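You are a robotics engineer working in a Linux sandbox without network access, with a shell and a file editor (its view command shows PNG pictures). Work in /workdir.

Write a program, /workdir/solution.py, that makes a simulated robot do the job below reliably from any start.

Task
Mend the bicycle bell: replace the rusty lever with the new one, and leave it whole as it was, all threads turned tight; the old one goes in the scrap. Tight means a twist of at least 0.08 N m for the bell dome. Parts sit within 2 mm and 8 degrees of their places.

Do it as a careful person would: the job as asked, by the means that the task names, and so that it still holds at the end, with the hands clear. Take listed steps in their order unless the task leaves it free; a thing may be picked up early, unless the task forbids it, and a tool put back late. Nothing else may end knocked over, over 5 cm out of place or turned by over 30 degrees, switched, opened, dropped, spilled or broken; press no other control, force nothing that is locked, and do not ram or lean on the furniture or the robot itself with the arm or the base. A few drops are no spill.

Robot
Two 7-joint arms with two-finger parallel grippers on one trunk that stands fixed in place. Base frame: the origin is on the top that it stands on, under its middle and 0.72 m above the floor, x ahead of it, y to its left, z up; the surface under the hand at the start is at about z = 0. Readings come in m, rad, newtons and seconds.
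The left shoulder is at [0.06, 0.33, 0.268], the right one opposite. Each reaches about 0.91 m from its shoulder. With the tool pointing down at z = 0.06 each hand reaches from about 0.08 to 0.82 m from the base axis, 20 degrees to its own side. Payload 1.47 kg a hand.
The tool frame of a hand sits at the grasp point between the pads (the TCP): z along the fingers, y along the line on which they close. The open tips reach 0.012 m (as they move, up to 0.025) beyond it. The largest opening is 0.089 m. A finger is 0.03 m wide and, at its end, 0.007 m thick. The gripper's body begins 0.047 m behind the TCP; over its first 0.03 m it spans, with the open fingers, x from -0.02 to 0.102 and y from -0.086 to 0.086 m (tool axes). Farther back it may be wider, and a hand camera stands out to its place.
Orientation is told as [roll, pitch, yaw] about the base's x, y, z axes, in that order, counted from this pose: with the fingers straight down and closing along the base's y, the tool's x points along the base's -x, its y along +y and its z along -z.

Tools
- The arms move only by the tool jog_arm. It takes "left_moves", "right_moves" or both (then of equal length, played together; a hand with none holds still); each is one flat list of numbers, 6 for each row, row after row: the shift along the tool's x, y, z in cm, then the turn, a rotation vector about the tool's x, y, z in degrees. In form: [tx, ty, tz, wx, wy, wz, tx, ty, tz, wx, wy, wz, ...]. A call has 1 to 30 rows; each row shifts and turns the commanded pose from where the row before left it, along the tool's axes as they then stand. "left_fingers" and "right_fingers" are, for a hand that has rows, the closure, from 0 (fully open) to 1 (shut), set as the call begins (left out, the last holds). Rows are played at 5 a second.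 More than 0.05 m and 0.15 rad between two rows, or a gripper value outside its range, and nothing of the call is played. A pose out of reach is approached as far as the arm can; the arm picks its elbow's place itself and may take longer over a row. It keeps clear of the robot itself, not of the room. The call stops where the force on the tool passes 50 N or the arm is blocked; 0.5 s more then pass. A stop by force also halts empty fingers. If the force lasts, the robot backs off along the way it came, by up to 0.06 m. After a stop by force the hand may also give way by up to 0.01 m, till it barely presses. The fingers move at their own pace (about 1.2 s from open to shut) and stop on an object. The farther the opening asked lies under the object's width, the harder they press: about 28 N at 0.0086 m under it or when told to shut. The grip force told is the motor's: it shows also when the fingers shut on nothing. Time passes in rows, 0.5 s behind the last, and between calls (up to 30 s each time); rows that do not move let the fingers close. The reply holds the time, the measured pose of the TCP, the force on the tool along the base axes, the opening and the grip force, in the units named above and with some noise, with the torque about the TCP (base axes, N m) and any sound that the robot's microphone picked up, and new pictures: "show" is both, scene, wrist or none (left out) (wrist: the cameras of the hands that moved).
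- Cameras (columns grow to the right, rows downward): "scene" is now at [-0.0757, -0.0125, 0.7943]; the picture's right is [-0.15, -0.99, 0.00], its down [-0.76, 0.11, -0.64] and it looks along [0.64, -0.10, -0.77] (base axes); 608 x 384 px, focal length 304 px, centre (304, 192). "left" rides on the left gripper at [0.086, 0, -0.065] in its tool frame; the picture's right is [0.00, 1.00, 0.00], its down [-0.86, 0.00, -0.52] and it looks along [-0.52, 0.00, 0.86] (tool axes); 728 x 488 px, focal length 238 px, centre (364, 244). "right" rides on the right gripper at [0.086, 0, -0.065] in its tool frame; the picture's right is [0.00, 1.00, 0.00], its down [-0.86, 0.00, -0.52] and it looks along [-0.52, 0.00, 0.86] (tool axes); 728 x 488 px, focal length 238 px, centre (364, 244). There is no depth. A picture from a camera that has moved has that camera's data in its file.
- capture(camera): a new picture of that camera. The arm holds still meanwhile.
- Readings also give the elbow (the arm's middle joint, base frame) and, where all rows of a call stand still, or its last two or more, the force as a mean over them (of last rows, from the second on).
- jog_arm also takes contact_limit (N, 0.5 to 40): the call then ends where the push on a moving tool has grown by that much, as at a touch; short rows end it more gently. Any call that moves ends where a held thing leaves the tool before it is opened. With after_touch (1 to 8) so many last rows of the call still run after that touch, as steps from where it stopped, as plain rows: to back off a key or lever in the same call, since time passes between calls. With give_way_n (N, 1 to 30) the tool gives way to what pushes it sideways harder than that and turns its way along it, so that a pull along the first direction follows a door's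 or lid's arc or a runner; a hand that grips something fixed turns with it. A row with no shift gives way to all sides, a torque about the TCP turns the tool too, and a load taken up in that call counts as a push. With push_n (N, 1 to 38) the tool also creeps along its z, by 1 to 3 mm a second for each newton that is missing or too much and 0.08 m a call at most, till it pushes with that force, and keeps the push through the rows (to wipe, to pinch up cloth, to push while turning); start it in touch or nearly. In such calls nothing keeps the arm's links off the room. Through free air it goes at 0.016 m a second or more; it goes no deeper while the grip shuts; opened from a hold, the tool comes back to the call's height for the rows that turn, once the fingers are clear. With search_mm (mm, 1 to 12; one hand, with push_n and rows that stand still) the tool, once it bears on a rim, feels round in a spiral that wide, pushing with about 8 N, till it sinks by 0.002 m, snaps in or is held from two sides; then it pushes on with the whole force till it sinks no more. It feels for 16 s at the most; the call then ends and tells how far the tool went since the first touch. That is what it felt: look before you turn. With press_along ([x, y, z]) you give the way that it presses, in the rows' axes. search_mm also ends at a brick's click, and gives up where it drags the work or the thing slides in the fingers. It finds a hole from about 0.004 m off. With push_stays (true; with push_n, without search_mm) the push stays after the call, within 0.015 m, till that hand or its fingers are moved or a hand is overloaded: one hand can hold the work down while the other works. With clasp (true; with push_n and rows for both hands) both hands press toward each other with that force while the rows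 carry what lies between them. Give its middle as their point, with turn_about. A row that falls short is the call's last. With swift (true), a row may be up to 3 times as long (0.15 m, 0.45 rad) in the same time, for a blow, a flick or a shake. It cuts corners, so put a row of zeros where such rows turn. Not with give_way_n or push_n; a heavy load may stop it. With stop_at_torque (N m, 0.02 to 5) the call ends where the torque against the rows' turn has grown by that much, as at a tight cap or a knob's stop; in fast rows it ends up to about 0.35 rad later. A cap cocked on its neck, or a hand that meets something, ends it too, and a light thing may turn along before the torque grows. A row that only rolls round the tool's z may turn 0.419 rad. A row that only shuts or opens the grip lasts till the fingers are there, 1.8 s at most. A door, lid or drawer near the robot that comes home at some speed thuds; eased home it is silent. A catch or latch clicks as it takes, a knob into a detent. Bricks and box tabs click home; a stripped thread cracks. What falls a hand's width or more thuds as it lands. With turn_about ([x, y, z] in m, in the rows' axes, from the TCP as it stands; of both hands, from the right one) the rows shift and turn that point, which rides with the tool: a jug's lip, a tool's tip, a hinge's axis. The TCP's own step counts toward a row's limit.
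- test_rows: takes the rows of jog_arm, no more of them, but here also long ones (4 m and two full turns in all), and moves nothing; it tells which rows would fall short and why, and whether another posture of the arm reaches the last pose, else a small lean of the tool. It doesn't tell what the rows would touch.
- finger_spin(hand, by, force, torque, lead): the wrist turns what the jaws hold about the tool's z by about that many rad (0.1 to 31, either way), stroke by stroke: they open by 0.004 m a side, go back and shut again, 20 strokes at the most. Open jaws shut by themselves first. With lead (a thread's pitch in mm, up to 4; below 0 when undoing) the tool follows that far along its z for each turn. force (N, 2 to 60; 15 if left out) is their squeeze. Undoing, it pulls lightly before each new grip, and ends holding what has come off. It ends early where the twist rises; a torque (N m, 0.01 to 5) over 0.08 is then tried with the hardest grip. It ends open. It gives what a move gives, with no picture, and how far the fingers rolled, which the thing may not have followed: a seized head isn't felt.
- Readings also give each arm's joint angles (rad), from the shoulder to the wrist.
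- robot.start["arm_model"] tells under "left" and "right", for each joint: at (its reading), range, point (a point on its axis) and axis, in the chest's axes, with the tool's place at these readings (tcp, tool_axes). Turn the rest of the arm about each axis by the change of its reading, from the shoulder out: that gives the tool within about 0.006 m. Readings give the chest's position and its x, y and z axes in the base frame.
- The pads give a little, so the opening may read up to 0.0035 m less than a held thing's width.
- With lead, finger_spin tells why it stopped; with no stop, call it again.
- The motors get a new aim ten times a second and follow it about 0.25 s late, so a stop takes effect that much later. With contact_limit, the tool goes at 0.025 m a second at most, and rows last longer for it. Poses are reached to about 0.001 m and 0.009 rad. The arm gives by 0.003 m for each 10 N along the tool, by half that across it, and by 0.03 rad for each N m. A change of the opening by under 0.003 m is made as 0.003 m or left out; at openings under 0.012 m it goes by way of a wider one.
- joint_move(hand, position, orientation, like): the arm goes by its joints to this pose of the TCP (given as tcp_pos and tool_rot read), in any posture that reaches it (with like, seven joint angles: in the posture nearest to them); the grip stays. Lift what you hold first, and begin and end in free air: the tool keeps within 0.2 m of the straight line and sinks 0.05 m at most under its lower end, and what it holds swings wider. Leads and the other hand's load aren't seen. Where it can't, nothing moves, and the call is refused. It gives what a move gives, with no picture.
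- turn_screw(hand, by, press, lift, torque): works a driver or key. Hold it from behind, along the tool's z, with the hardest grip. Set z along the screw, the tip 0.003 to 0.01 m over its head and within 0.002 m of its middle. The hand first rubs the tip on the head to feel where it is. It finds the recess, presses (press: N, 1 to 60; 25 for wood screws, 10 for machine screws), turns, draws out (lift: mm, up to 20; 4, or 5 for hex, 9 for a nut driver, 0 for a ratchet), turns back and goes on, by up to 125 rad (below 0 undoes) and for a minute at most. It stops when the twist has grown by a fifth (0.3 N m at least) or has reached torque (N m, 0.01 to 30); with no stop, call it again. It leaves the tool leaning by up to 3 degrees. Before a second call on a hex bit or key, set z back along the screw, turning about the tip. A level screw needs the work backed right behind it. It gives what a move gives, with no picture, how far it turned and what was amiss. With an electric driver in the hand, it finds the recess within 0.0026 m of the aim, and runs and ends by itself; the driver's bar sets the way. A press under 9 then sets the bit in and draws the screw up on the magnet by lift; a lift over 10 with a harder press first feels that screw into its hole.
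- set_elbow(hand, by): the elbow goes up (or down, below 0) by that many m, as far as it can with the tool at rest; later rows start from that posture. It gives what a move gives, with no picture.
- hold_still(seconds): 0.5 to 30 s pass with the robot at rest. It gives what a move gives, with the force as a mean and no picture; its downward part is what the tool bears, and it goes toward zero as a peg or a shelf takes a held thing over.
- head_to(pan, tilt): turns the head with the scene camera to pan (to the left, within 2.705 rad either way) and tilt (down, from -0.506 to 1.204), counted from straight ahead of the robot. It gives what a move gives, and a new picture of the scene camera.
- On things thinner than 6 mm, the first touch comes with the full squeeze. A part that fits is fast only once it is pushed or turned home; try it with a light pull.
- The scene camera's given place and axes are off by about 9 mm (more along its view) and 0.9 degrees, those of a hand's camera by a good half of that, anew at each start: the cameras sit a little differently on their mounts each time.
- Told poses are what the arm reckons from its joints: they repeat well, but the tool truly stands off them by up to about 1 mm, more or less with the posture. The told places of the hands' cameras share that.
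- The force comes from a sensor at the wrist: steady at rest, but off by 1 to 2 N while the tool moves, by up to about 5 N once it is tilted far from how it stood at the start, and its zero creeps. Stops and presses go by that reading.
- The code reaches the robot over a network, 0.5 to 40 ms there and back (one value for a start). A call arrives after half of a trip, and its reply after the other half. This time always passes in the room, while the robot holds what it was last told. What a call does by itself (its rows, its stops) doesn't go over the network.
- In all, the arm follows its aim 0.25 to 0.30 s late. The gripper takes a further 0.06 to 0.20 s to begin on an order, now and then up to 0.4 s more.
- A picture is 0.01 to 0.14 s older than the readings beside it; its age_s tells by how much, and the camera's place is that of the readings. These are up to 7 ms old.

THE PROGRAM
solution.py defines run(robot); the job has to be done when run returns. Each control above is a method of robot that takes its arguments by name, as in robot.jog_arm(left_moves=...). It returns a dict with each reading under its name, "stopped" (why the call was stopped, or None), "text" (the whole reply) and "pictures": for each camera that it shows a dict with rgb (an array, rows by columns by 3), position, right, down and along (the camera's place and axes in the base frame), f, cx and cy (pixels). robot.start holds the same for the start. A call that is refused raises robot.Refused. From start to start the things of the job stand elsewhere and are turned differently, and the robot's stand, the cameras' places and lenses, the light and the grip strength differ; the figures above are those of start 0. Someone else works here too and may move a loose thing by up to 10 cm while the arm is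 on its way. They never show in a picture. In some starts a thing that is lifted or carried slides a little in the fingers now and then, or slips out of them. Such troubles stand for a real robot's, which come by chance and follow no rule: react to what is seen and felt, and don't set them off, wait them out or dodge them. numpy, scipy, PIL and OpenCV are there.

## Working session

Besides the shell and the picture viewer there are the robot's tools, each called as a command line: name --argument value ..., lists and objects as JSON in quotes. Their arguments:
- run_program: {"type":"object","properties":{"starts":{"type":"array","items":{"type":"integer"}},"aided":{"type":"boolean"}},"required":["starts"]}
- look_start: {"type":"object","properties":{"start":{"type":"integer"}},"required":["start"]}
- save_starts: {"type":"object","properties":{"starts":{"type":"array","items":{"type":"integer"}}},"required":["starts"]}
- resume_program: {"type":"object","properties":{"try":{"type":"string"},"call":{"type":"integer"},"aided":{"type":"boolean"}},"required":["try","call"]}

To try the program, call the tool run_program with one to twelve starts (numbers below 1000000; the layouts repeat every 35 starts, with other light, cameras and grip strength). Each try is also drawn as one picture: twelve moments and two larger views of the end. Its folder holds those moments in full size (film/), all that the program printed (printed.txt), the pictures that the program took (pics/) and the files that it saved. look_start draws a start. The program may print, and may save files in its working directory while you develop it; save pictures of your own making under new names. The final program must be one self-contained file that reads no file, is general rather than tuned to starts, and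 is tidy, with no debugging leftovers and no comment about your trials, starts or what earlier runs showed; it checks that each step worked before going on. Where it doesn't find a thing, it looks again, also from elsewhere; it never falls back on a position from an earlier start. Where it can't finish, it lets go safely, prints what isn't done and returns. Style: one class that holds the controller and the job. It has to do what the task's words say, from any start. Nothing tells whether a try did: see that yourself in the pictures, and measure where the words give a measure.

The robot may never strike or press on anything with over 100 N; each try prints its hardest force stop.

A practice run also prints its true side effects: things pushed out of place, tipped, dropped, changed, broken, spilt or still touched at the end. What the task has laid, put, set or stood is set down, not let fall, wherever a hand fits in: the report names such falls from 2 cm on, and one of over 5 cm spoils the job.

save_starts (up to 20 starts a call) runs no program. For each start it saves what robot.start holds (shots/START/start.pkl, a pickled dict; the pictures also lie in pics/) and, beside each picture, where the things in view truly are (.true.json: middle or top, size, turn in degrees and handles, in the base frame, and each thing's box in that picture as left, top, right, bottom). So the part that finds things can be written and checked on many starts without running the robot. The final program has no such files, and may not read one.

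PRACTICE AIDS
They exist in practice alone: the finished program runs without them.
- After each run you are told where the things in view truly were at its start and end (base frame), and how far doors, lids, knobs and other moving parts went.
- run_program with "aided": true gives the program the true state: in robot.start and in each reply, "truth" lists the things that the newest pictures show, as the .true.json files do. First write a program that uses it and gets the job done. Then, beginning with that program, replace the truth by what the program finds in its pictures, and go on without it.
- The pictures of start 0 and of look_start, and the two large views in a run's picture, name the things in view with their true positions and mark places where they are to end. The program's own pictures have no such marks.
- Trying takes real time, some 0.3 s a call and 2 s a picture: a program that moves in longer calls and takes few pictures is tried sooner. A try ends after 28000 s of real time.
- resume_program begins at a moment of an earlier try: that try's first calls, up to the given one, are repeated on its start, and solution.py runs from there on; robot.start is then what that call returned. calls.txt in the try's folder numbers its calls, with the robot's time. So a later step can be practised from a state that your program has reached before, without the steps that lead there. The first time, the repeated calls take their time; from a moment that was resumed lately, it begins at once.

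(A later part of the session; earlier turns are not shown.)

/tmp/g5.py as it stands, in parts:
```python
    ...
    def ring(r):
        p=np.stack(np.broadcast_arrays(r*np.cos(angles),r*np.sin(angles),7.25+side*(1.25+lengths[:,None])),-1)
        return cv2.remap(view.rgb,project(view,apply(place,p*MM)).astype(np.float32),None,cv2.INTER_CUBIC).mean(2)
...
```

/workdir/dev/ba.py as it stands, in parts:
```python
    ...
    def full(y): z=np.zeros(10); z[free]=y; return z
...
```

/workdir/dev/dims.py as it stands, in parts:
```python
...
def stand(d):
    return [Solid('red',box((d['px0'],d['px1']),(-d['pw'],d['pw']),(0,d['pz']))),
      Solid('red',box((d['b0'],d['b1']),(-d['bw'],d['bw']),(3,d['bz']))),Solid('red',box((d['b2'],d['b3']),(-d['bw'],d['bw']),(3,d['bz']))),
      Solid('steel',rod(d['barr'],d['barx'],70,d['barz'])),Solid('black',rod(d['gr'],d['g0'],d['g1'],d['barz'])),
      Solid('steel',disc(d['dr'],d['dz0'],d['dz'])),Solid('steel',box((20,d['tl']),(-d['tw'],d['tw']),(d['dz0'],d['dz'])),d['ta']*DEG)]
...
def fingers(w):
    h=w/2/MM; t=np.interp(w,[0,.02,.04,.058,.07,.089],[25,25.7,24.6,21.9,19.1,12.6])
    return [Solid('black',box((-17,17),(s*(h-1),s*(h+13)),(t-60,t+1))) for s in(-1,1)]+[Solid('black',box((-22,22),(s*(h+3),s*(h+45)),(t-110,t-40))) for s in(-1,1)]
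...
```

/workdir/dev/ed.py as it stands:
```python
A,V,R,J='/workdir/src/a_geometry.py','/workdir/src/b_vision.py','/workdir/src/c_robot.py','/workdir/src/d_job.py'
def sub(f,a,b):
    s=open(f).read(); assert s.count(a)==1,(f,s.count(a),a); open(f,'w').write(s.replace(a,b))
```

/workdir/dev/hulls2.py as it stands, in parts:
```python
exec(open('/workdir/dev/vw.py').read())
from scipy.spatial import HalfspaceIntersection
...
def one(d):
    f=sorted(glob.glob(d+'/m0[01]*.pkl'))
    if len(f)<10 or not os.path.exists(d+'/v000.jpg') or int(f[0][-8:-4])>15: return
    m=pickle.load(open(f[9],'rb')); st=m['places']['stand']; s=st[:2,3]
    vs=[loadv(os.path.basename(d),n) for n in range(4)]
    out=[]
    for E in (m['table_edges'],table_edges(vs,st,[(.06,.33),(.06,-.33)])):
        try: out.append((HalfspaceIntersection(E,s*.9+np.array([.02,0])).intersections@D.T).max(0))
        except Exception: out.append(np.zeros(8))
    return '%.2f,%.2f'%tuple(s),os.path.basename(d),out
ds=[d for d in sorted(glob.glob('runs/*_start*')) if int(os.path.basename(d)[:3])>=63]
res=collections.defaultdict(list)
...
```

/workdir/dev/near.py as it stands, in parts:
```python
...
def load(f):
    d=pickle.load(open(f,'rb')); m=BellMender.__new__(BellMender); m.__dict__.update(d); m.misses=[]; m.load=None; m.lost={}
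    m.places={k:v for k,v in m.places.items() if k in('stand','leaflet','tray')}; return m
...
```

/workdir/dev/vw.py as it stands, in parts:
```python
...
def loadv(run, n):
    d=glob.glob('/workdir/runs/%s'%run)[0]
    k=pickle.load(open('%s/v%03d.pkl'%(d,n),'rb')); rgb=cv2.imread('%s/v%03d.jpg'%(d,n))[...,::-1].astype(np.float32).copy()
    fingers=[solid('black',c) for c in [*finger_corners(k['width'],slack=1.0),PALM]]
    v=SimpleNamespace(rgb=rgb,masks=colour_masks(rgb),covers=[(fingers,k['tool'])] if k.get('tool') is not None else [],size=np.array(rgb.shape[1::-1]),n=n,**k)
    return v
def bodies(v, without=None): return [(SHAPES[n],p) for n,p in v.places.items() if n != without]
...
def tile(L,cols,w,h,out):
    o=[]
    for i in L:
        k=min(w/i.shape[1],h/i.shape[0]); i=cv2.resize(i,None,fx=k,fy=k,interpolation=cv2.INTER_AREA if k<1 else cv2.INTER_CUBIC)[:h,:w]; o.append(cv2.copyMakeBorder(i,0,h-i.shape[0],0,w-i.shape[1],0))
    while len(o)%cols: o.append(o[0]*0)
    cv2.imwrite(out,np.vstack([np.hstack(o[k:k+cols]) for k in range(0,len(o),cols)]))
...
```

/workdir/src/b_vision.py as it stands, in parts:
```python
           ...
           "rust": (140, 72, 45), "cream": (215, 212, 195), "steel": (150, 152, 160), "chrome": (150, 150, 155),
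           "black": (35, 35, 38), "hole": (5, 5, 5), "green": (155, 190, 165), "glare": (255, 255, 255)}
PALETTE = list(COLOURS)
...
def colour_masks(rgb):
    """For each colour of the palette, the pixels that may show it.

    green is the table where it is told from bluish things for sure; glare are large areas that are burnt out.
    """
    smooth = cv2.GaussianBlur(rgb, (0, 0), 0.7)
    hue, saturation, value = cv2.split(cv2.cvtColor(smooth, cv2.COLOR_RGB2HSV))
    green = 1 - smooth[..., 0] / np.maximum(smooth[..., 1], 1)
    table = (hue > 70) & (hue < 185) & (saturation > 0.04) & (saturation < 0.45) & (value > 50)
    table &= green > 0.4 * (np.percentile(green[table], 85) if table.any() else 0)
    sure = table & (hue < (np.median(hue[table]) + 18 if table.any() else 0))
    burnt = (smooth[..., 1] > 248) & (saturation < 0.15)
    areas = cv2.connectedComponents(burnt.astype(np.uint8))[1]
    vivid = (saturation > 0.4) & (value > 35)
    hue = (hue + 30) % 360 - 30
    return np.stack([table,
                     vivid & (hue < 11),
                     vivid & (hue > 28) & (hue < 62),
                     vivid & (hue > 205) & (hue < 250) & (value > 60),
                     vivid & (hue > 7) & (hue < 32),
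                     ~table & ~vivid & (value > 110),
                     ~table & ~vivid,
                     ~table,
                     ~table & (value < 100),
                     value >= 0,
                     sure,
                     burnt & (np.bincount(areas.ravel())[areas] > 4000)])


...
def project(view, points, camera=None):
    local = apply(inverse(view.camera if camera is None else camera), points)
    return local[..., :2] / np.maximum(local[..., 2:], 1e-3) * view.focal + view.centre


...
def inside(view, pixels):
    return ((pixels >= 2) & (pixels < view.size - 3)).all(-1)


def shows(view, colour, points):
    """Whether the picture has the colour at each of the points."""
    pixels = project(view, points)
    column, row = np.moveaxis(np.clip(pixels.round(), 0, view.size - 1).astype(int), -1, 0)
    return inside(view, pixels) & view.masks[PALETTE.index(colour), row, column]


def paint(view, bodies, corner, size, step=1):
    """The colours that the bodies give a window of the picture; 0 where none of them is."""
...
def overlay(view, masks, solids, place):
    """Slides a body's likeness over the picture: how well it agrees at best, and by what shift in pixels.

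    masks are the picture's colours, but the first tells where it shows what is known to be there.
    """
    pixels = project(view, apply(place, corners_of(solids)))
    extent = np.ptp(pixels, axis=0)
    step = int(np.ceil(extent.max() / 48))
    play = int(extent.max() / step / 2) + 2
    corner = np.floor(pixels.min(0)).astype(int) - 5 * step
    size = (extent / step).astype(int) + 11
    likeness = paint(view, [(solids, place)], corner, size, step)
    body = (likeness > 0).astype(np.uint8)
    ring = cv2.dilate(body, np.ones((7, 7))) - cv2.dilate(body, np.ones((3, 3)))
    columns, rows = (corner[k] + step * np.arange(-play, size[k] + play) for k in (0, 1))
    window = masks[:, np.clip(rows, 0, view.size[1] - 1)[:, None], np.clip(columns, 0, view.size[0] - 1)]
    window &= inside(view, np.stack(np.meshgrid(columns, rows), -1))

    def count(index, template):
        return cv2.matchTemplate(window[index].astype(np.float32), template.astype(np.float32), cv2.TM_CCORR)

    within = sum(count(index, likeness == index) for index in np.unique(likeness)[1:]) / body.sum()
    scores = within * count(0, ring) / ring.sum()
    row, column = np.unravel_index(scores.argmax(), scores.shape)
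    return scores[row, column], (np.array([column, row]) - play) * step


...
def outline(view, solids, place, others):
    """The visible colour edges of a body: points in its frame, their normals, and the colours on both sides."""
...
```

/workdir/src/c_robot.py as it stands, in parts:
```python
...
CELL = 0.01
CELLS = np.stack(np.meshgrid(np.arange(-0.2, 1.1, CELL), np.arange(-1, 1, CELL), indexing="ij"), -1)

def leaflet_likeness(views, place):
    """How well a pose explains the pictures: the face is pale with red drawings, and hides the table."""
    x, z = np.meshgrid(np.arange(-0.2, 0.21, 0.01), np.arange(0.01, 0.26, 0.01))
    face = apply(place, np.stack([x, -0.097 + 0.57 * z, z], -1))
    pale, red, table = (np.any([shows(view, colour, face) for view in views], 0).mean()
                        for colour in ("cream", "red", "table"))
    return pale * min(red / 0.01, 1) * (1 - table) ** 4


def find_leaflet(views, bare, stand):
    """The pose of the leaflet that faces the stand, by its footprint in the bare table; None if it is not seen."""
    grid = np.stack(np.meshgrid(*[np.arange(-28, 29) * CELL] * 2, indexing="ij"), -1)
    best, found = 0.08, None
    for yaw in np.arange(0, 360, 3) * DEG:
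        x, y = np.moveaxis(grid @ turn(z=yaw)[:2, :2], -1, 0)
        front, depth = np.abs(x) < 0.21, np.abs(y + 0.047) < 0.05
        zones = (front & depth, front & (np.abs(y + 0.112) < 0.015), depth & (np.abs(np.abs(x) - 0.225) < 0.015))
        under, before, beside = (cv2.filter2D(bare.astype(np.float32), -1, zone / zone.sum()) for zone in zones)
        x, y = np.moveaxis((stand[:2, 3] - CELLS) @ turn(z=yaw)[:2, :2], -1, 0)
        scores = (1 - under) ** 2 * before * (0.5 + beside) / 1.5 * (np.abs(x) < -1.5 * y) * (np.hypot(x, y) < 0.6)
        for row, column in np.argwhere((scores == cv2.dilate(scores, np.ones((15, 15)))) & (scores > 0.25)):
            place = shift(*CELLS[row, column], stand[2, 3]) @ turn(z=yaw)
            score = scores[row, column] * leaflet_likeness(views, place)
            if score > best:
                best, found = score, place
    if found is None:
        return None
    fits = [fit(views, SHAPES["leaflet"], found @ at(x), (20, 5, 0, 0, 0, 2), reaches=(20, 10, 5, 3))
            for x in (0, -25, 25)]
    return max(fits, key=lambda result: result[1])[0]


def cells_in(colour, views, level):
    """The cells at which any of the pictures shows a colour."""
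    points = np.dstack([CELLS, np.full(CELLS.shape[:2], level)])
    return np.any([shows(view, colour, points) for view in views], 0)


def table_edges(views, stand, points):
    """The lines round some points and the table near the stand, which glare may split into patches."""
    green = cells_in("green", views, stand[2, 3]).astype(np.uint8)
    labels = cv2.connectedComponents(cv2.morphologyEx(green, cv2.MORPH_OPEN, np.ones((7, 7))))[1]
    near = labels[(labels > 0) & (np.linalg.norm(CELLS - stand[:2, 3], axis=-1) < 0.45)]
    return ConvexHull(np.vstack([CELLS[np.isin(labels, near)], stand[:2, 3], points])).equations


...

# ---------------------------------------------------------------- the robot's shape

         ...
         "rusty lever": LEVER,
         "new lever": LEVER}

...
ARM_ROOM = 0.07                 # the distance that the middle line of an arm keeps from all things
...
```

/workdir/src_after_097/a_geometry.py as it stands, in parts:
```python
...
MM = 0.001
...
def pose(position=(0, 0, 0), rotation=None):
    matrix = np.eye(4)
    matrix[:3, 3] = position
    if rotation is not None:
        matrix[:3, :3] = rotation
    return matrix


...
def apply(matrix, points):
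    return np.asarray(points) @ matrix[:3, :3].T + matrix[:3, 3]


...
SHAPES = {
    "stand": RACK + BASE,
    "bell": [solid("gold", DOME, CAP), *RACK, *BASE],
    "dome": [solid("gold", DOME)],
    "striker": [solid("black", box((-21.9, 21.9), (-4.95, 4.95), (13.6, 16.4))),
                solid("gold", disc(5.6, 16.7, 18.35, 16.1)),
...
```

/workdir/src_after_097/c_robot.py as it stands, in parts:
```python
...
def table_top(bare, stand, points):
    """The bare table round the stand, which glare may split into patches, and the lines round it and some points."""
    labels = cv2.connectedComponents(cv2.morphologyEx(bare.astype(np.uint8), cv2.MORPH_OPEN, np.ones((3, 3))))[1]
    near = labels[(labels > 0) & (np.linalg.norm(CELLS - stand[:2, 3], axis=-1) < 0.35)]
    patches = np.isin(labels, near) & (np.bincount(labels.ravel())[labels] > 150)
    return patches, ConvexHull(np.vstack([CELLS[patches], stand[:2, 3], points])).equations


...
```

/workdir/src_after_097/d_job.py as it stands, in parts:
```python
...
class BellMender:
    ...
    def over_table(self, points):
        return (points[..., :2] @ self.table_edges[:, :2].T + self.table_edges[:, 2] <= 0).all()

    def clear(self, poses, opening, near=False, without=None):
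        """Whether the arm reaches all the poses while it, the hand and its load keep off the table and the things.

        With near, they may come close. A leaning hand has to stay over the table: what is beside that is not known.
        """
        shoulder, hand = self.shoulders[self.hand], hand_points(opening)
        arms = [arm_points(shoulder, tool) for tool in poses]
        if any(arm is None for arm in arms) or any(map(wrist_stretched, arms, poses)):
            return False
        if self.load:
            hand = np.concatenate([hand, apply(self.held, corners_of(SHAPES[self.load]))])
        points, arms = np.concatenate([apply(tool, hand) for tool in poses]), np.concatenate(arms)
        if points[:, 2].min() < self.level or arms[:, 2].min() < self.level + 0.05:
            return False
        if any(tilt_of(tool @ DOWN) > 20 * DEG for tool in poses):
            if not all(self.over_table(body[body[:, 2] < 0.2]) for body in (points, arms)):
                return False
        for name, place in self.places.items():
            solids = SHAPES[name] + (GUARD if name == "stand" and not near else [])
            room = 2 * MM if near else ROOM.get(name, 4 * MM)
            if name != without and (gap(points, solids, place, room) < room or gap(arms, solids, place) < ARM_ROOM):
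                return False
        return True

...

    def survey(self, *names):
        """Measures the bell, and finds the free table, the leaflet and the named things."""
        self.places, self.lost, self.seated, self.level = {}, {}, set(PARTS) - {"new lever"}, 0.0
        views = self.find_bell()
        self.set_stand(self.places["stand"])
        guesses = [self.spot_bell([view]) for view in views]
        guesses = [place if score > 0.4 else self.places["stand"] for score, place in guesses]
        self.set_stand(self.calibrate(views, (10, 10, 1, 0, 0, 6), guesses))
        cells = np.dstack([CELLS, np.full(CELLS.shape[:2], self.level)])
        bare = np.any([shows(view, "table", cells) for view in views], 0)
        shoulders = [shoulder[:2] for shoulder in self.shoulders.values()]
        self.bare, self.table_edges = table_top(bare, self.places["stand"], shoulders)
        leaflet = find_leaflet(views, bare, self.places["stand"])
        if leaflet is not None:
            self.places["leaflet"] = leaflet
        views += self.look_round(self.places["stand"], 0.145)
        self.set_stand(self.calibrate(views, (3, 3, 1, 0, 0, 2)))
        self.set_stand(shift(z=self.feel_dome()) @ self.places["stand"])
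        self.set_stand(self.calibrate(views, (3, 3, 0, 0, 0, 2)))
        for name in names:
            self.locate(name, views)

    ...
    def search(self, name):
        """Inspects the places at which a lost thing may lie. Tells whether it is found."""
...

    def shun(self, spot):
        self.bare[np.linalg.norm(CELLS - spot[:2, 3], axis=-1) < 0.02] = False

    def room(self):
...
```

View /tmp/a.png

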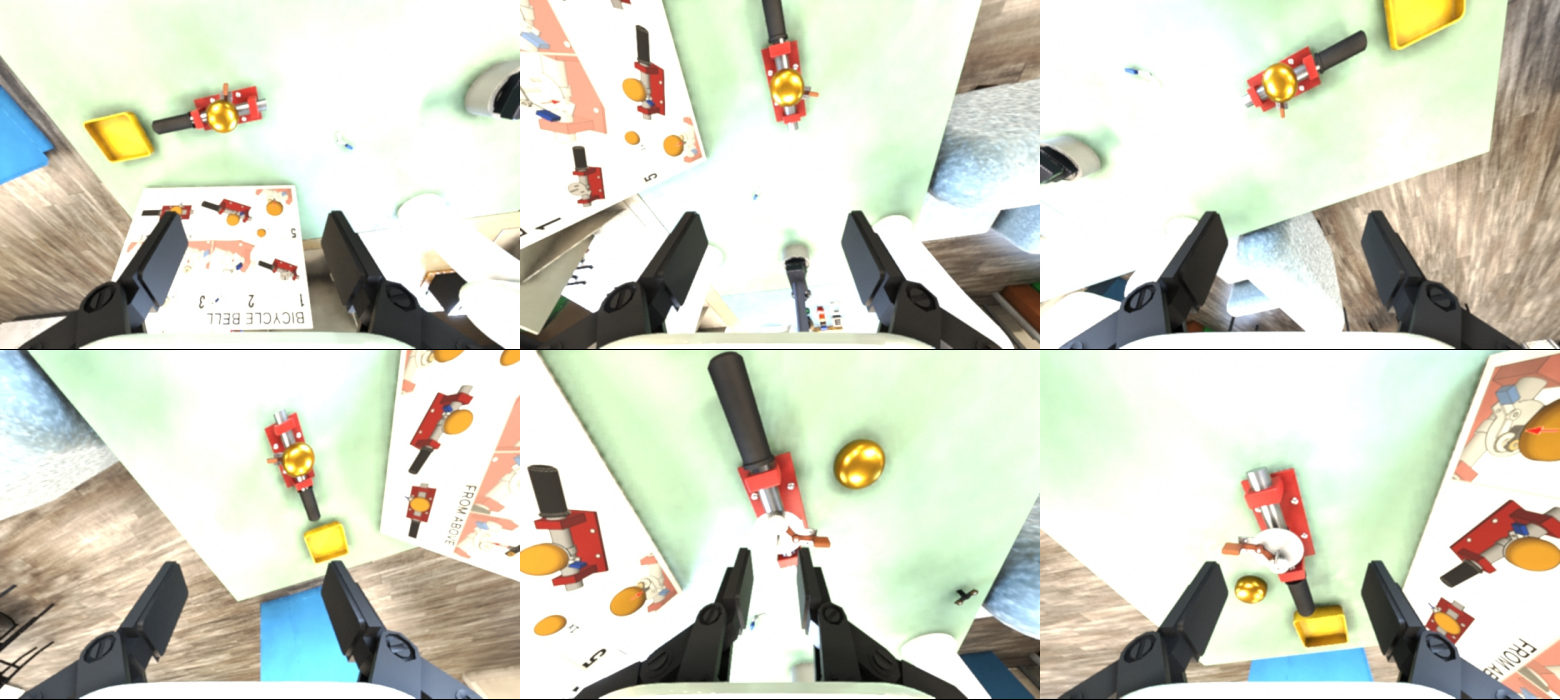

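```bash
cd /workdir; python3 - <<'E'
exec(open('/workdir/dev/ed.py').read())
sub(V,'''def shows(view, colour, points):
    """Whether the picture has the colour at each of the points."""
    pixels = project(view, points)
    column, row = np.moveaxis(np.clip(pixels.round(), 0, view.size - 1).astype(int), -1, 0)
    return inside(view, pixels) & view.masks[PALETTE.index(colour), row, column]
''','''def within(view, mask, points):
    """Whether each of the points appears within a mask of the picture."""
    pixels = project(view, points)
    column, row = np.moveaxis(np.clip(pixels.round(), 0, view.size - 1).astype(int), -1, 0)
    return inside(view, pixels) & mask[row, column]


def shows(view, colour, points):
    return within(view, view.masks[PALETTE.index(colour)], points)
''')
sub(V,'''    within = sum(count(index, likeness == index) for index in np.unique(likeness)[1:]) / body.sum()
    scores = within * count(0, ring) / ring.sum()
''','''    agreement = sum(count(index, likeness == index) for index in np.unique(likeness)[1:]) / body.sum()
    scores = agreement * count(0, ring) / ring.sum()
''')
sub(V,'''"green": (155, 190, 165), "glare": (255, 255, 255)}''','''"green": (155, 190, 165), "glare": (255, 255, 255)}''')
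sub(V,'''    green is the table where it is told from bluish things for sure; glare are large areas that are burnt out.
''','''    green is the table where it is told from bluish things for sure; glare is what is burnt out.
''')
sub(V,'''    burnt = (smooth[..., 1] > 248) & (saturation < 0.15)
    areas = cv2.connectedComponents(burnt.astype(np.uint8))[1]
''','')
sub(V,'''                     burnt & (np.bincount(areas.ravel())[areas] > 4000)])''','''                     (smooth[..., 1] > 248) & (saturation < 0.15)])''')
s=open(R).read()
a=s.index('def cells_in('); b=s.index("# ---------------------------------------------------------------- the robot's shape")
s=s[:a]+'''def cells_at(level):
    return np.dstack([CELLS, np.full(CELLS.shape[:2], level)])


def find_table(views, stand, points):
    """The lines round some points and the table near the stand, which glare may split into patches."""
    green = np.any([shows(view, "green", cells_at(stand[2, 3])) for view in views], 0).astype(np.uint8)
    labels = cv2.connectedComponents(cv2.morphologyEx(green, cv2.MORPH_OPEN, np.ones((7, 7))))[1]
    near = labels[(labels > 0) & (np.linalg.norm(CELLS - stand[:2, 3], axis=-1) < 0.45)]
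    return ConvexHull(np.vstack([CELLS[np.isin(labels, near)], stand[:2, 3], points])).equations


def unhidden(view, bodies):
    """The pixels that keep clear of the bodies and the fingers."""
    return cv2.dilate(paint(view, [*bodies, *view.covers], (0, 0), view.size), np.ones((9, 9))) == 0


def bare_pixels(view, bodies):
    """The pixels that show the table: by its colour, or as a wide glare that is not on one of the bodies."""
    glare = view.masks[PALETTE.index("glare")] & unhidden(view, bodies)
    areas = cv2.connectedComponents(glare.astype(np.uint8))[1]
    return view.masks[PALETTE.index("table")] | glare & (np.bincount(areas.ravel())[areas] > 4000)


def is_littered(view, spot, bodies):
    """Whether a picture shows something on the table round a spot, other than the bodies."""
    grid = np.array([(x, y, 0) for x, y in product(range(-44, 45, 2), repeat=2) if np.hypot(x, y) < 45])
    return within(view, unhidden(view, bodies) & ~bare_pixels(view, bodies), apply(spot, grid * MM)).sum() > 30


'''+s[b:]
open(R,'w').write(s)
sub(J,'''        cells = np.dstack([CELLS, np.full(CELLS.shape[:2], self.level)])
        bare = np.any([shows(view, "table", cells) for view in views], 0)
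        shoulders = [shoulder[:2] for shoulder in self.shoulders.values()]
        self.bare, self.table_edges = table_top(bare, self.places["stand"], shoulders)
        leaflet = find_leaflet(views, bare, self.places["stand"])
        if leaflet is not None:
            self.places["leaflet"] = leaflet
''','''        self.map_table(views)
''')
sub(J,'''    def survey(self, *names):
''','''    def map_table(self, views):
        """Notes the leaflet, how far the table goes, and where it is bare."""
        leaflet = find_leaflet(views, self.places["stand"])
        if leaflet is not None:
            self.places["leaflet"] = leaflet
        self.table_edges = find_table(views, self.places["stand"], [point[:2] for point in self.shoulders.values()])
        self.bare = np.any([within(view, bare_pixels(view, self.bodies()), cells_at(self.level)) for view in views], 0)
        self.bare &= self.over_table(CELLS)

    def survey(self, *names):
''')
sub(R,'''def find_leaflet(views, bare, stand):
    """The pose of the leaflet that faces the stand, by its footprint in the bare table; None if it is not seen."""
''','''def find_leaflet(views, stand):
    """The pose of the leaflet that faces the stand, by its footprint in the bare table; None if it is not seen."""
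    bare = cells_in("table", views, stand[2, 3])
''')
sub(R,'''def cells_at(level):
    return np.dstack([CELLS, np.full(CELLS.shape[:2], level)])


''','')
sub(R,'''def leaflet_likeness(views, place):''','''def cells_at(level):
    return np.dstack([CELLS, np.full(CELLS.shape[:2], level)])


def cells_in(colour, views, level):
    """The cells at which any of the pictures shows a colour."""
    return np.any([shows(view, colour, cells_at(level)) for view in views], 0)


def leaflet_likeness(views, place):''')
sub(R,'''    green = np.any([shows(view, "green", cells_at(stand[2, 3])) for view in views], 0).astype(np.uint8)
''','''    green = cells_in("green", views, stand[2, 3]).astype(np.uint8)
''')
sub(J,'''        return (points[..., :2] @ self.table_edges[:, :2].T + self.table_edges[:, 2] <= 0).all()''','''        return (points[..., :2] @ self.table_edges[:, :2].T + self.table_edges[:, 2] <= 0).all(-1)''')
sub(J,'''            if not all(self.over_table(body[body[:, 2] < 0.2]) for body in (points, arms)):''','''            if not all(self.over_table(body[body[:, 2] < 0.2]).all() for body in (points, arms)):''')
E
awk 'length>120' src/*.py; grep -n "within" src/*.py | grep -v '"""' | head -20
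cat > /tmp/bare.py <<'E'
exec(open('/workdir/dev/vw.py').read())
from multiprocessing import Pool
def one(d):
    f=sorted(glob.glob(d+'/m0[01]*.pkl'))
    if len(f)<10 or not os.path.exists(d+'/v000.jpg') or int(f[0][-8:-4])>15: return
    m=pickle.load(open(f[9],'rb')); st=m['places']['stand']
    vs=[loadv(os.path.basename(d),n) for n in range(4)]
    B=[(SHAPES[n],p) for n,p in m['places'].items() if n not in('tray','new lever')]
    E=find_table(vs,st,[(.06,.33),(.06,-.33)])
    bare=np.any([within(v,bare_pixels(v,B),cells_at(st[2,3])) for v in vs],0)&(CELLS@E[:,:2].T+E[:,2]<=0).all(-1)
    old=m['bare']
    rm=lambda b: cv2.distanceTransform(b.astype(np.uint8),cv2.DIST_L2,5)*CELL>.06
    near=np.linalg.norm(CELLS-st[:2,3],axis=-1)<.3
    a,b=rm(old),rm(bare)
    im=np.dstack([old*120+a*135,bare*120+b*135,bare*120+b*135]).astype('uint8')[::-1,::-1][20:,20:-20].copy()
    cv2.putText(im,os.path.basename(d)[9:],(0,12),0,.4,(255,255,255))
    return os.path.basename(d),(a&near).sum(),(b&near).sum(),(a&~b&near).sum(),(b&~a&near).sum(),im
ds=[d for d in sorted(glob.glob('runs/*_start*')) if int(os.path.basename(d)[:3])>=63]
R=[r for r in Pool(4).map(one,ds) if r]
print(len(R))
R.sort(key=lambda r:-r[3]); print([r[:5] for r in R[:8]]); L=[r[5] for r in R[:8]]
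R.sort(key=lambda r:-r[4]); print([r[:5] for r in R[:8]]); L+=[r[5] for r in R[:8]]
tile(L,4,400,275,'/tmp/a.png')
E
python3 /tmp/bare.py | sed 's/np.int64//g'
```

```text
src/b_vision.py:76:def within(view, mask, points):
src/b_vision.py:84:    return within(view, view.masks[PALETTE.index(colour)], points)
src/b_vision.py:129:    poses are those to try, apart from their place on the table; it is looked for within the
src/c_robot.py:74:    return within(view, unhidden(view, bodies) & ~bare_pixels(view, bodies), apply(spot, grid * MM)).sum() > 30
src/d_job.py:302:        self.bare = np.any([within(view, bare_pixels(view, self.bodies()), cells_at(self.level)) for view in views], 0)
108
[('093_start1252', (1108), (1132), (34), (58)), ('100_start509', (1043), (1131), (31), (119)), ('064_start1021', (972), (1017), (30), (75)), ('093_start1244', (814), (1051), (28), (265)), ('065_start1028', (1109), (1103), (26), (20)), ('076_start1139', (1079), (1149), (24), (94)), ('085_start1196', (994), (1030), (24), (60)), ('064_start1077', (956), (1207), (21), (272))]
[('100_start506', (12), (1352), (0), (1340)), ('063_start317', (128), (883), (0), (755)), ('064_start1018', (916), (1560), (0), (644)), ('066_start1040', (821), (1348), (0), (527)), ('085_start1219', (960), (1429), (3), (472)), ('076_start1121', (908), (1304), (0), (396)), ('092_start1205', (1106), (1473), (2), (369)), ('065_start1027', (1443), (1767), (0), (324))]
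```

View /tmp/a.png

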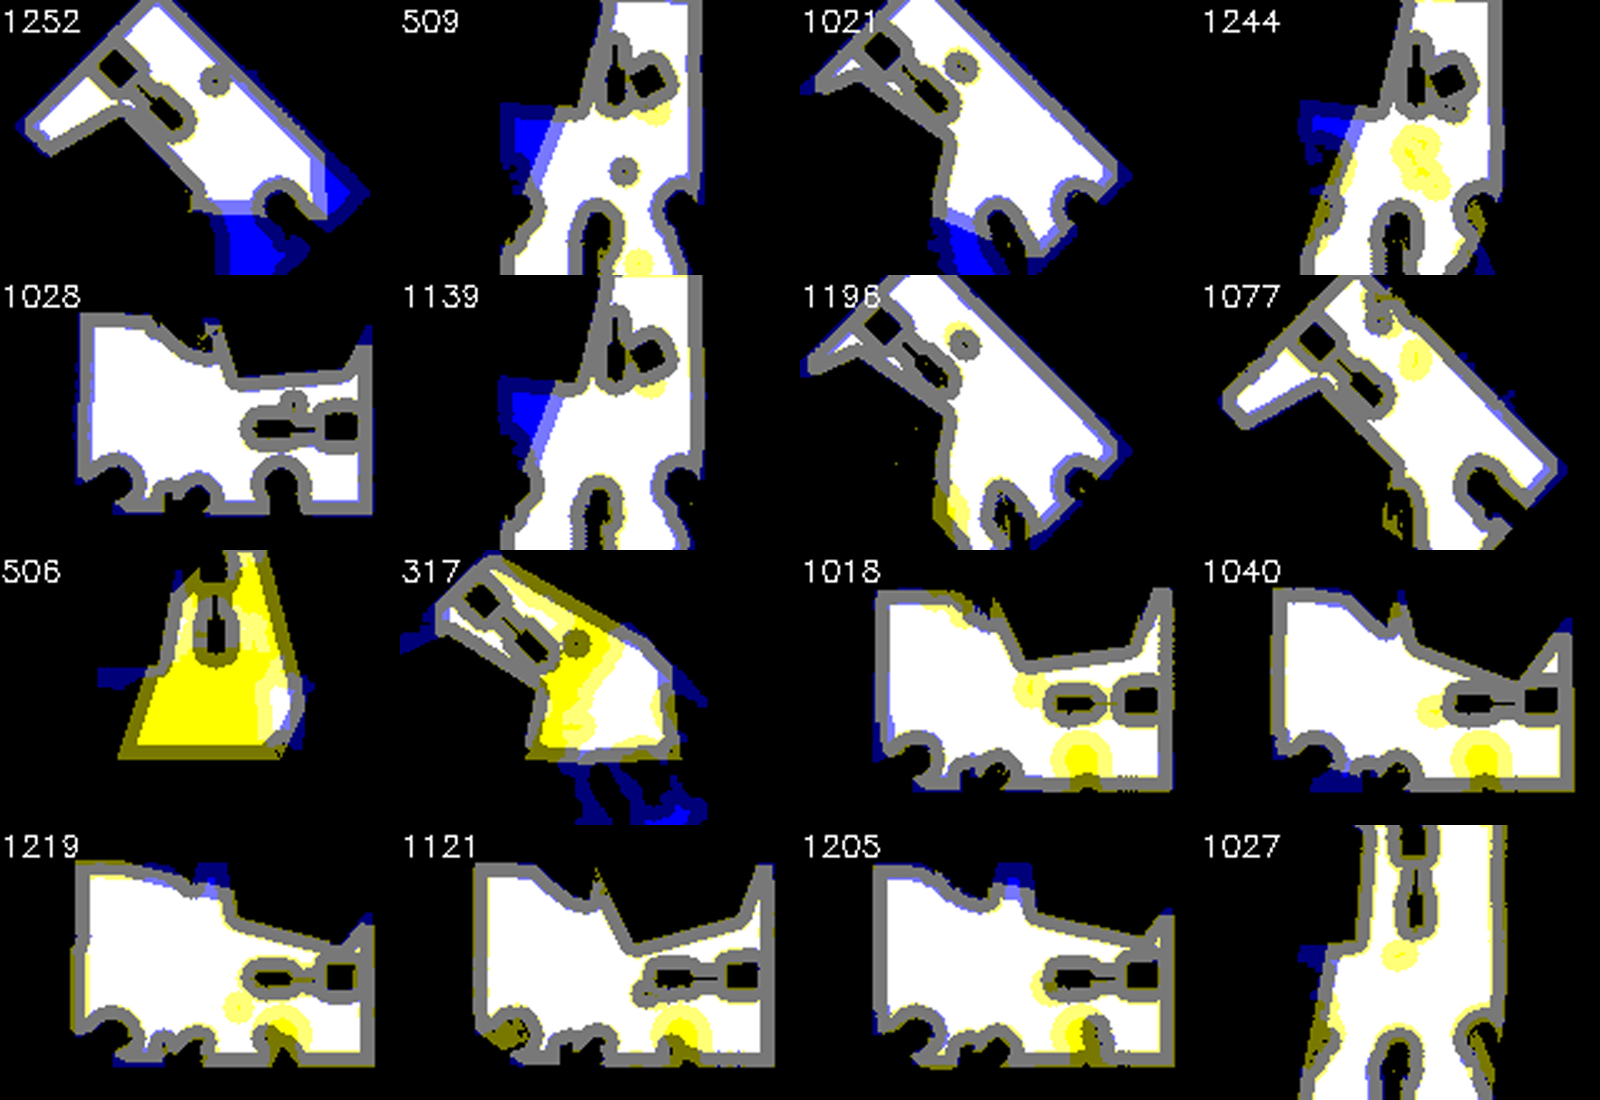

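```bash
cd /workdir; python3 - <<'E'
exec(open('/workdir/dev/ed.py').read())
sub(J,'''        self.bare &= self.over_table(CELLS)
''','''        self.bare &= self.over_table(CELLS)
        for shoulder in self.shoulders.values():
            self.shun(pose(shoulder), ARM_ROOM)
''')
sub(J,'''    def shun(self, spot):
        self.bare[np.linalg.norm(CELLS - spot[:2, 3], axis=-1) < 0.02] = False
''','''    def shun(self, spot, radius=0.02):
        self.bare[np.linalg.norm(CELLS - spot[:2, 3], axis=-1) < radius] = False
''')
E
grep -n "fit gear\|fit new lever\|RAISE\|Mishap" runs/100_start506/log.txt | cut -c1-170 | head -30; echo; grep -n "fit gear\|fit new lever\|RAISE" runs/063_start317/log.txt | cut -c1-170 | head -30; for r in 101 102; do head -c 600 runs/${r}_start506/printed.txt; ls runs/${r}_start506/v*.jpg | wc -l; done
```

```text
50:  40   63.7      fit new lever v7 share 0.89 (310.1 52.5 0.1 y141.1 t0.0) moved [-3.6 0.3 0.0 0.0 0.0 1.1]  TRUE [0.299, 0.052, 0.007] y-108.0 t0
51:  40   63.7      fit new lever v0 share 0.69 (309.4 53.3 0.1 y141.1 t0.0) moved [0.2 -0.4 0.0 0.0 0.0 1.1]  TRUE [0.299, 0.052, 0.007] y-108.0 t0
52:  40   63.7      fit new lever v4 share 0.00 (933.0 -268.6 0.1 y-20.0 t0.0) moved [-0.0 0.0 0.0 0.0 0.0 -0.0]  TRUE [0.299, 0.052, 0.007] y-108.0 t0
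243: 136  211.1        fit gear v17 share 0.33 (565.9 -73.2 67.0 y163.9 t0.0) moved [0.0 0.1 0.9 0.0 0.0 -0.0]  TRUE [0.565, -0.073, 0.072] y0.0 t0
244: 136  211.1        fit gear v17 share 0.33 (565.9 -73.2 67.0 y163.9 t0.0) moved [0.0 0.1 0.9 0.0 0.0 -0.0]  TRUE [0.565, -0.073, 0.072] y0.0 t0
246: 136  211.1     RAISE reach_seat the gear is not seen in the bell
247: 136  211.1    RAISE take the gear is not seen in the bell
248: 136  211.1   RAISE set_aside the gear is not seen in the bell
639: 546  861.8        fit gear v118 share 0.30 (566.0 -73.2 66.7 y163.9 t0.0) moved [-0.0 0.1 0.6 0.0 0.0 0.0]  TRUE [0.565, -0.073, 0.072] y0.0 t0
640: 546  861.8        fit gear v118 share 0.30 (566.0 -73.2 66.7 y163.9 t0.0) moved [-0.0 0.1 0.6 0.0 0.0 0.0]  TRUE [0.565, -0.073, 0.072] y0.0 t0
642: 546  861.8     RAISE reach_seat the gear is not seen in the bell
643: 546  861.8    RAISE take the gear is not seen in the bell
644: 546  861.8   RAISE set_aside the gear is not seen in the bell
752: 653 1056.7        fit gear v143 share 0.30 (565.9 -73.3 66.6 y163.9 t0.0) moved [0.0 0.2 0.5 0.0 0.0 -0.0]  TRUE [0.565, -0.073, 0.072] y0.0 t0
753: 653 1056.7        fit gear v143 share 0.30 (565.9 -73.3 66.6 y163.9 t0.0) moved [0.0 0.2 0.5 0.0 0.0 -0.0]  TRUE [0.565, -0.073, 0.072] y0.0 t0
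755: 653 1056.7     RAISE reach_seat the gear is not seen in the bell
756: 653 1056.7    RAISE take the gear is not seen in the bell
757: 653 1056.7   RAISE set_aside the gear is not seen in the bell
877: 773 1269.2        fit gear v172 share 0.32 (566.0 -73.2 66.7 y163.9 t0.0) moved [0.0 0.1 0.6 0.0 0.0 -0.0]  TRUE [0.565, -0.073, 0.072] y0.0 t0
878: 773 1269.2        fit gear v172 share 0.32 (565.9 -73.2 66.7 y163.9 t0.0) moved [0.0 0.1 0.6 0.0 0.0 -0.0]  TRUE [0.565, -0.073, 0.072] y0.0 t0
880: 773 1269.2     RAISE reach_seat the gear is not seen in the bell
881: 773 1269.2    RAISE take the gear is not seen in the bell
882: 773 1269.2   RAISE set_aside the gear is not seen in the bell
915: 798 1332.6        fit gear v177 share 0.38 (565.9 -73.3 67.0 y163.9 t0.0) moved [0.0 0.2 0.9 0.0 0.0 0.0]  TRUE [0.565, -0.073, 0.072] y0.0 t0
916: 798 1332.6        fit gear v177 share 0.38 (565.9 -73.3 67.0 y163.9 t0.0) moved [0.0 0.2 0.9 0.0 0.0 0.0]  TRUE [0.565, -0.073, 0.072] y0.0 t0
918: 798 1332.6     RAISE reach_seat the gear is not seen in the bell
919: 798 1332.6    RAISE take the gear is not seen in the bell
920: 798 1332.6   RAISE set_aside the gear is not seen in the bell
1216:1112 1842.1        fit gear v254 share 0.32 (565.9 -73.3 67.0 y163.9 t0.0) moved [0.1 0.2 0.9 0.0 0.0 -0.0]  TRUE [0.565, -0.073, 0.072] y0.0 t0
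1217:1112 1842.1        fit gear v254 share 0.33 (565.9 -73.3 67.0 y163.9 t0.0) moved [0.1 0.2 0.9 0.0 0.0 -0.0]  TRUE [0.565, -0.073, 0.072] y0.0 t0

51:  41   65.6      fit new lever v2 share 0.96 (543.3 99.4 -0.3 y-158.9 t0.0) moved [-1.2 -0.7 0.0 0.0 0.0 1.1]  TRUE [0.538, 0.09, 0.007] y-49.0 t0
52:  41   65.6      fit new lever v0 share 0.89 (543.9 100.2 -0.3 y-158.6 t0.0) moved [0.5 0.8 0.0 0.0 0.0 1.4]  TRUE [0.538, 0.09, 0.007] y-49.0 t0
53:  41   65.6      fit new lever v1 share 0.92 (543.6 99.0 -0.3 y-159.6 t0.0) moved [-1.1 -0.6 0.0 0.0 0.0 0.4]  TRUE [0.538, 0.09, 0.007] y-49.0 t0
210: 127  190.4        fit gear v15 share 0.50 (522.3 277.3 66.5 y-151.1 t0.0) moved [0.0 0.1 0.8 0.0 0.0 -0.0]  TRUE [0.522, 0.277, 0.072] y45.0 t0
211: 127  190.4        fit gear v15 share 0.50 (522.3 277.3 66.5 y-151.1 t0.0) moved [0.0 0.1 0.8 0.0 0.0 -0.0]  TRUE [0.522, 0.277, 0.072] y45.0 t0
224: 135  201.2       fit gear v16 share 0.97 (399.9 -60.0 36.3 y166.3 t1.2) moved [0.1 -0.1 0.8 -0.0 0.8 0.0]  TRUE [0.4, -0.06, 0.042] y4.0 t0
225: 135  201.2       fit gear v16 share 0.24 (399.3 -59.9 30.8 y166.3 t4.8) moved [0.8 -0.1 -0.7 -0.0 -5.2 -0.0]  TRUE [0.4, -0.06, 0.042] y4.0 t0
226: 135  201.2       fit gear v16 share 0.95 (399.5 -59.9 36.0 y166.3 t0.7) moved [-0.2 -0.1 2.0 0.0 7.3 0.0]  TRUE [0.4, -0.06, 0.042] y4.0 t0
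227: 135  201.2       fit gear v16 share 0.51 (401.2 -60.2 34.7 y166.3 t11.6) moved [-0.4 -0.3 1.5 -0.1 4.2 -0.0]  TRUE [0.4, -0.06, 0.042] y4.0 t0
228: 135  201.2       fit gear v16 share 0.95 (399.6 -59.9 36.1 y166.3 t0.2) moved [-0.8 -0.1 2.7 -0.0 14.5 0.0]  TRUE [0.4, -0.06, 0.042] y4.0 t0
229: 135  201.2       fit gear v16 share 0.38 (404.8 -61.1 32.9 y166.3 t31.2) moved [-2.9 -0.2 0.3 -0.0 15.8 0.0]  TRUE [0.4, -0.06, 0.042] y4.0 t0
230: 135  201.2       fit gear v16 share 0.12 (398.0 -59.7 32.2 y166.3 t19.1) moved [-1.0 0.0 -0.1 0.0 4.5 0.0]  TRUE [0.4, -0.06, 0.042] y4.0 t0
231: 135  201.2       fit gear v16 share 0.38 (404.4 -61.1 32.2 y166.3 t31.9) moved [-1.9 -0.2 1.9 -0.1 7.5 -0.0]  TRUE [0.4, -0.06, 0.042] y4.0 t0
241: 141  208.8       fit gear v17 share 0.88 (399.3 -59.9 -0.3 y166.3 t0.0) moved [1.1 -0.3 0.0 0.0 0.0 -0.0]  TRUE [0.4, -0.06, 0.006] y4.0 t0
242: 141  208.8       fit gear v17 share 0.88 (399.3 -59.9 -0.3 y166.3 t0.0) moved [1.1 -0.3 0.0 0.0 0.0 -0.0]  TRUE [0.4, -0.06, 0.006] y4.0 t0
287: 164  239.8        fit new lever v21 share 0.92 (544.1 99.8 -0.3 y-159.6 t0.0) moved [-0.9 -0.1 0.0 0.0 0.0 -0.8]  TRUE [0.538, 0.09, 0.007] y-49.0 t0
288: 164  239.8        fit new lever v21 share 0.91 (544.1 99.8 -0.3 y-159.6 t0.0) moved [-0.9 -0.1 0.0 0.0 0.0 -0.8]  TRUE [0.538, 0.09, 0.007] y-49.0 t0
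299: 169  244.8       fit new lever v22 share 0.64 (542.5 99.3 42.4 y-159.9 t3.0) moved [1.2 0.2 -1.6 0.1 -3.0 -0.3]  TRUE [0.537, 0.091, 0.052] y-50.0 t0
300: 169  244.8       fit new lever v22 share 0.55 (542.8 98.2 41.0 y-160.5 t6.1) moved [1.3 1.2 0.9 0.0 -6.1 -0.9]  TRUE [0.537, 0.091, 0.052] y-50.0 t0
301: 169  244.8       fit new lever v22 share 0.54 (542.9 98.3 41.2 y-160.6 t6.2) moved [0.3 1.2 2.8 -0.0 0.8 -0.9]  TRUE [0.537, 0.091, 0.052] y-50.0 t0
302: 169  244.8       fit new lever v22 share 0.66 (542.4 99.2 42.2 y-160.0 t3.0) moved [2.6 0.2 -3.2 0.1 -10.0 -0.4]  TRUE [0.537, 0.091, 0.052] y-50.0 t0
303: 169  244.8       fit new lever v22 share 0.26 (542.4 98.5 37.9 y-161.5 t7.6) moved [-0.5 0.8 4.7 0.2 7.4 -1.9]  TRUE [0.537, 0.091, 0.052] y-50.0 t0
304: 169  244.8       fit new lever v22 share 0.29 (542.7 100.5 47.4 y-158.0 t7.5) moved [2.2 -0.9 -1.2 -0.4 -7.5 1.6]  TRUE [0.537, 0.091, 0.052] y-50.0 t0
305: 169  244.8       fit new lever v22 share 0.22 (539.7 98.9 28.7 y-159.1 t18.5) moved [-1.6 -0.4 2.0 0.0 5.5 0.6]  TRUE [0.537, 0.091, 0.052] y-50.0 t0
306: 169  244.8       fit new lever v22 share 0.18 (543.6 100.3 53.4 y-159.0 t22.6) moved [0.1 -0.4 1.7 -0.3 -1.4 0.4]  TRUE [0.537, 0.091, 0.052] y-50.0 t0
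308: 169  244.8      fit new lever v22 share 0.64 (543.5 99.7 44.0 y-159.6 t0.8) moved [0.2 0.1 -0.0 -0.0 -0.8 0.0]  TRUE [0.537, 0.091, 0.052] y-50.0 t0
309: 169  244.8      fit new lever v22 share 0.60 (543.7 99.7 44.1 y-159.6 t0.9) moved [3.0 0.2 0.1 -0.0 -0.9 -0.0]  TRUE [0.537, 0.091, 0.052] y-50.0 t0
310: 169  244.8      fit new lever v22 share 0.29 (539.8 99.5 44.0 y-158.0 t0.2) moved [0.6 -1.0 0.0 -0.0 -0.2 1.7]  TRUE [0.537, 0.091, 0.052] y-50.0 t0
317: 173  250.4       fit new lever v23 share 0.83 (515.0 251.1 99.8 y-65.0 t0.3) moved [0.3 -0.0 -0.3 -0.1 -0.3 0.1]  TRUE [0.525, 0.246, 0.108] y45.0 t1
318: 173  250.4       fit new lever v23 share 0.82 (515.4 250.4 98.7 y-65.1 t1.1) moved [1.1 -0.0 2.6 -0.1 -1.1 -0.0]  TRUE [0.525, 0.246, 0.108] y45.0 t1
time: 413.7
left_tcp_pos: [0.1696, 0.5663, 0.4502]
left_tool_rot: [-0.004, 0.0, -2.007]
left_ft_force: [-0.1, -0.2, 0.0]
left_ft_torque: [-0.01, -0.03, 0.02]
left_grip_width: 0.0887
left_gripper_force: 0.0
left_joint angles: [-1.161, -0.621, 0.016, 1.941, 0.005, 1.822, -0.012]
left_elbow: [0.01, 0.2121, 0.5369]
right_tcp_pos: [0.2635, -0.4142, 0.076]
right_tool_rot: [0.0, 0.021, -1.252]
right_ft_force: [3.1, 5.0, 1.1]
right_ft_torque: [-0.1, 0.06, -0.08]
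right_grip_width: 0.0877
right_gripper_force: 0.0
right_joint angles: [0.098, -0.747, -0.679, 3.049, -0.595, 0.827, -1.89]
right_elbow: [-0.10
time: 965.0
left_tcp_pos: [0.17, 0.566, 0.4502]
left_tool_rot: [-0.004, 0.0, -2.007]
left_ft_force: [-1.1, -0.4, 0.8]
left_ft_torque: [0.04, -0.18, -0.01]
left_grip_width: 0.0887
left_gripper_force: 0.0
left_joint angles: [-1.152, -0.621, 0.01, 1.941, 0.003, 1.822, -0.007]
left_elbow: [0.008, 0.2131, 0.5369]
right_tcp_pos: [0.3373, -0.4537, 0.0816]
right_tool_rot: [-0.002, -0.028, 0.389]
right_ft_force: [1.6, 0.4, -0.9]
right_ft_torque: [-0.06, 0.1, 0.03]
right_grip_width: 0.0884
right_gripper_force: 0.0
right_joint angles: [-0.325, -0.302, -0.113, 2.833, -0.028, 0.59, 2.342]
right_elbow: [0.00ls: cannot access 'runs/101_start506/v*.jpg': No such file or directory
ls: cannot access 'runs/102_start506/v*.jpg': No such file or directory
```

```bash
cd /workdir; cat > /tmp/g.py <<'E'
exec(open('/workdir/dev/vw.py').read())
import re
from multiprocessing import Pool
def glared(view, solids, place, others):
    p=outline(view, solids, place, others)[0]
    return shows(view,'glare',apply(place,p)).mean() if len(p) else 0
def one(d):
    if not os.path.exists(d+'/log.txt'): return []
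    t=open(d+'/log.txt').read().split('\n'); out=[]
    for i,l in enumerate(t):
        m=re.search(r'CONFIRM (.*)',l)
        if not m: continue
        k=re.search(r'look v(\d+)',t[i+1])
        if not k or not os.path.exists(d+'/v%03d.jpg'%int(k[1])): continue
        name=m[1].strip()
        if name not in ('gear','new lever'): continue
        v=loadv(os.path.basename(d),int(k[1]))
        if name not in v.places: continue
        sh=[float(x) for x in re.findall(r'share ([\d.]+)',t[i+2]+t[i+3])]
        if not sh: continue
        g=glared(v,SHAPES[name],v.places[name],bodies(v,name))
        out.append((name,name in v.seated,max(sh),round(float(g),2),round(max(sh)/(1-.8*g),2),os.path.basename(d),int(k[1]),'True' in ''.join(t[i+4:i+5])))
        if len(out)>10: break
    return out
ds=[d for d in sorted(glob.glob('runs/*_start*')) if int(os.path.basename(d)[:3])>=63]
R=sum(Pool(4).map(one,ds),[])
for n in ('gear','new lever'):
  for s in (True,False):
    L=[r for r in R if r[0]==n and r[1]==s]; print(n,s,len(L),np.percentile([r[2] for r in L],[1,5,25,50]).round(2))
    for r in sorted(L,key=lambda r:r[2])[:14]:
        if r[2]<.62 and (r[3]>.05 or r[2]>.3): print('   ',*r[2:])
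E
python3 /tmp/g.py
```

```text
gear True 175 [0.31 0.5  0.69 0.8 ]
    0.3 0.69 0.66 100_start506 118 False
    0.3 0.74 0.73 100_start506 143 False
    0.32 0.7 0.72 100_start506 172 False
    0.33 0.68 0.72 100_start506 17 False
    0.33 0.68 0.72 100_start506 254 False
    0.38 0.66 0.81 100_start506 177 False
    0.39 0.66 0.83 063_start317 28 False
    0.49 0.44 0.75 085_start1216 64 True
    0.49 0.43 0.75 097_start1392 47 True
    0.5 0.54 0.88 063_start317 15 True
    0.52 0.0 0.52 065_start1033 28 True
    0.53 0.42 0.8 065_start1022 28 True
    0.53 0.33 0.72 093_start1244 72 True
    0.54 0.43 0.82 085_start1216 38 True
gear False 253 [0.18 0.66 0.84 0.89]
    0.35 0.0 0.35 064_start1042 26 False
    0.54 0.0 0.54 066_start1035 62 False
    0.6 0.0 0.6 065_start1025 25 False
    0.6 0.0 0.6 066_start1035 57 False
    0.6 0.0 0.6 077_start1157 30 False
    0.6 0.08 0.64 077_start1161 51 False
    0.61 0.38 0.88 085_start1219 42 True
new lever True 233 [0.66 0.71 0.82 0.87]
    0.57 0.0 0.57 065_start1022 24 True
new lever False 430 [0.   0.27 0.84 0.9 ]
```

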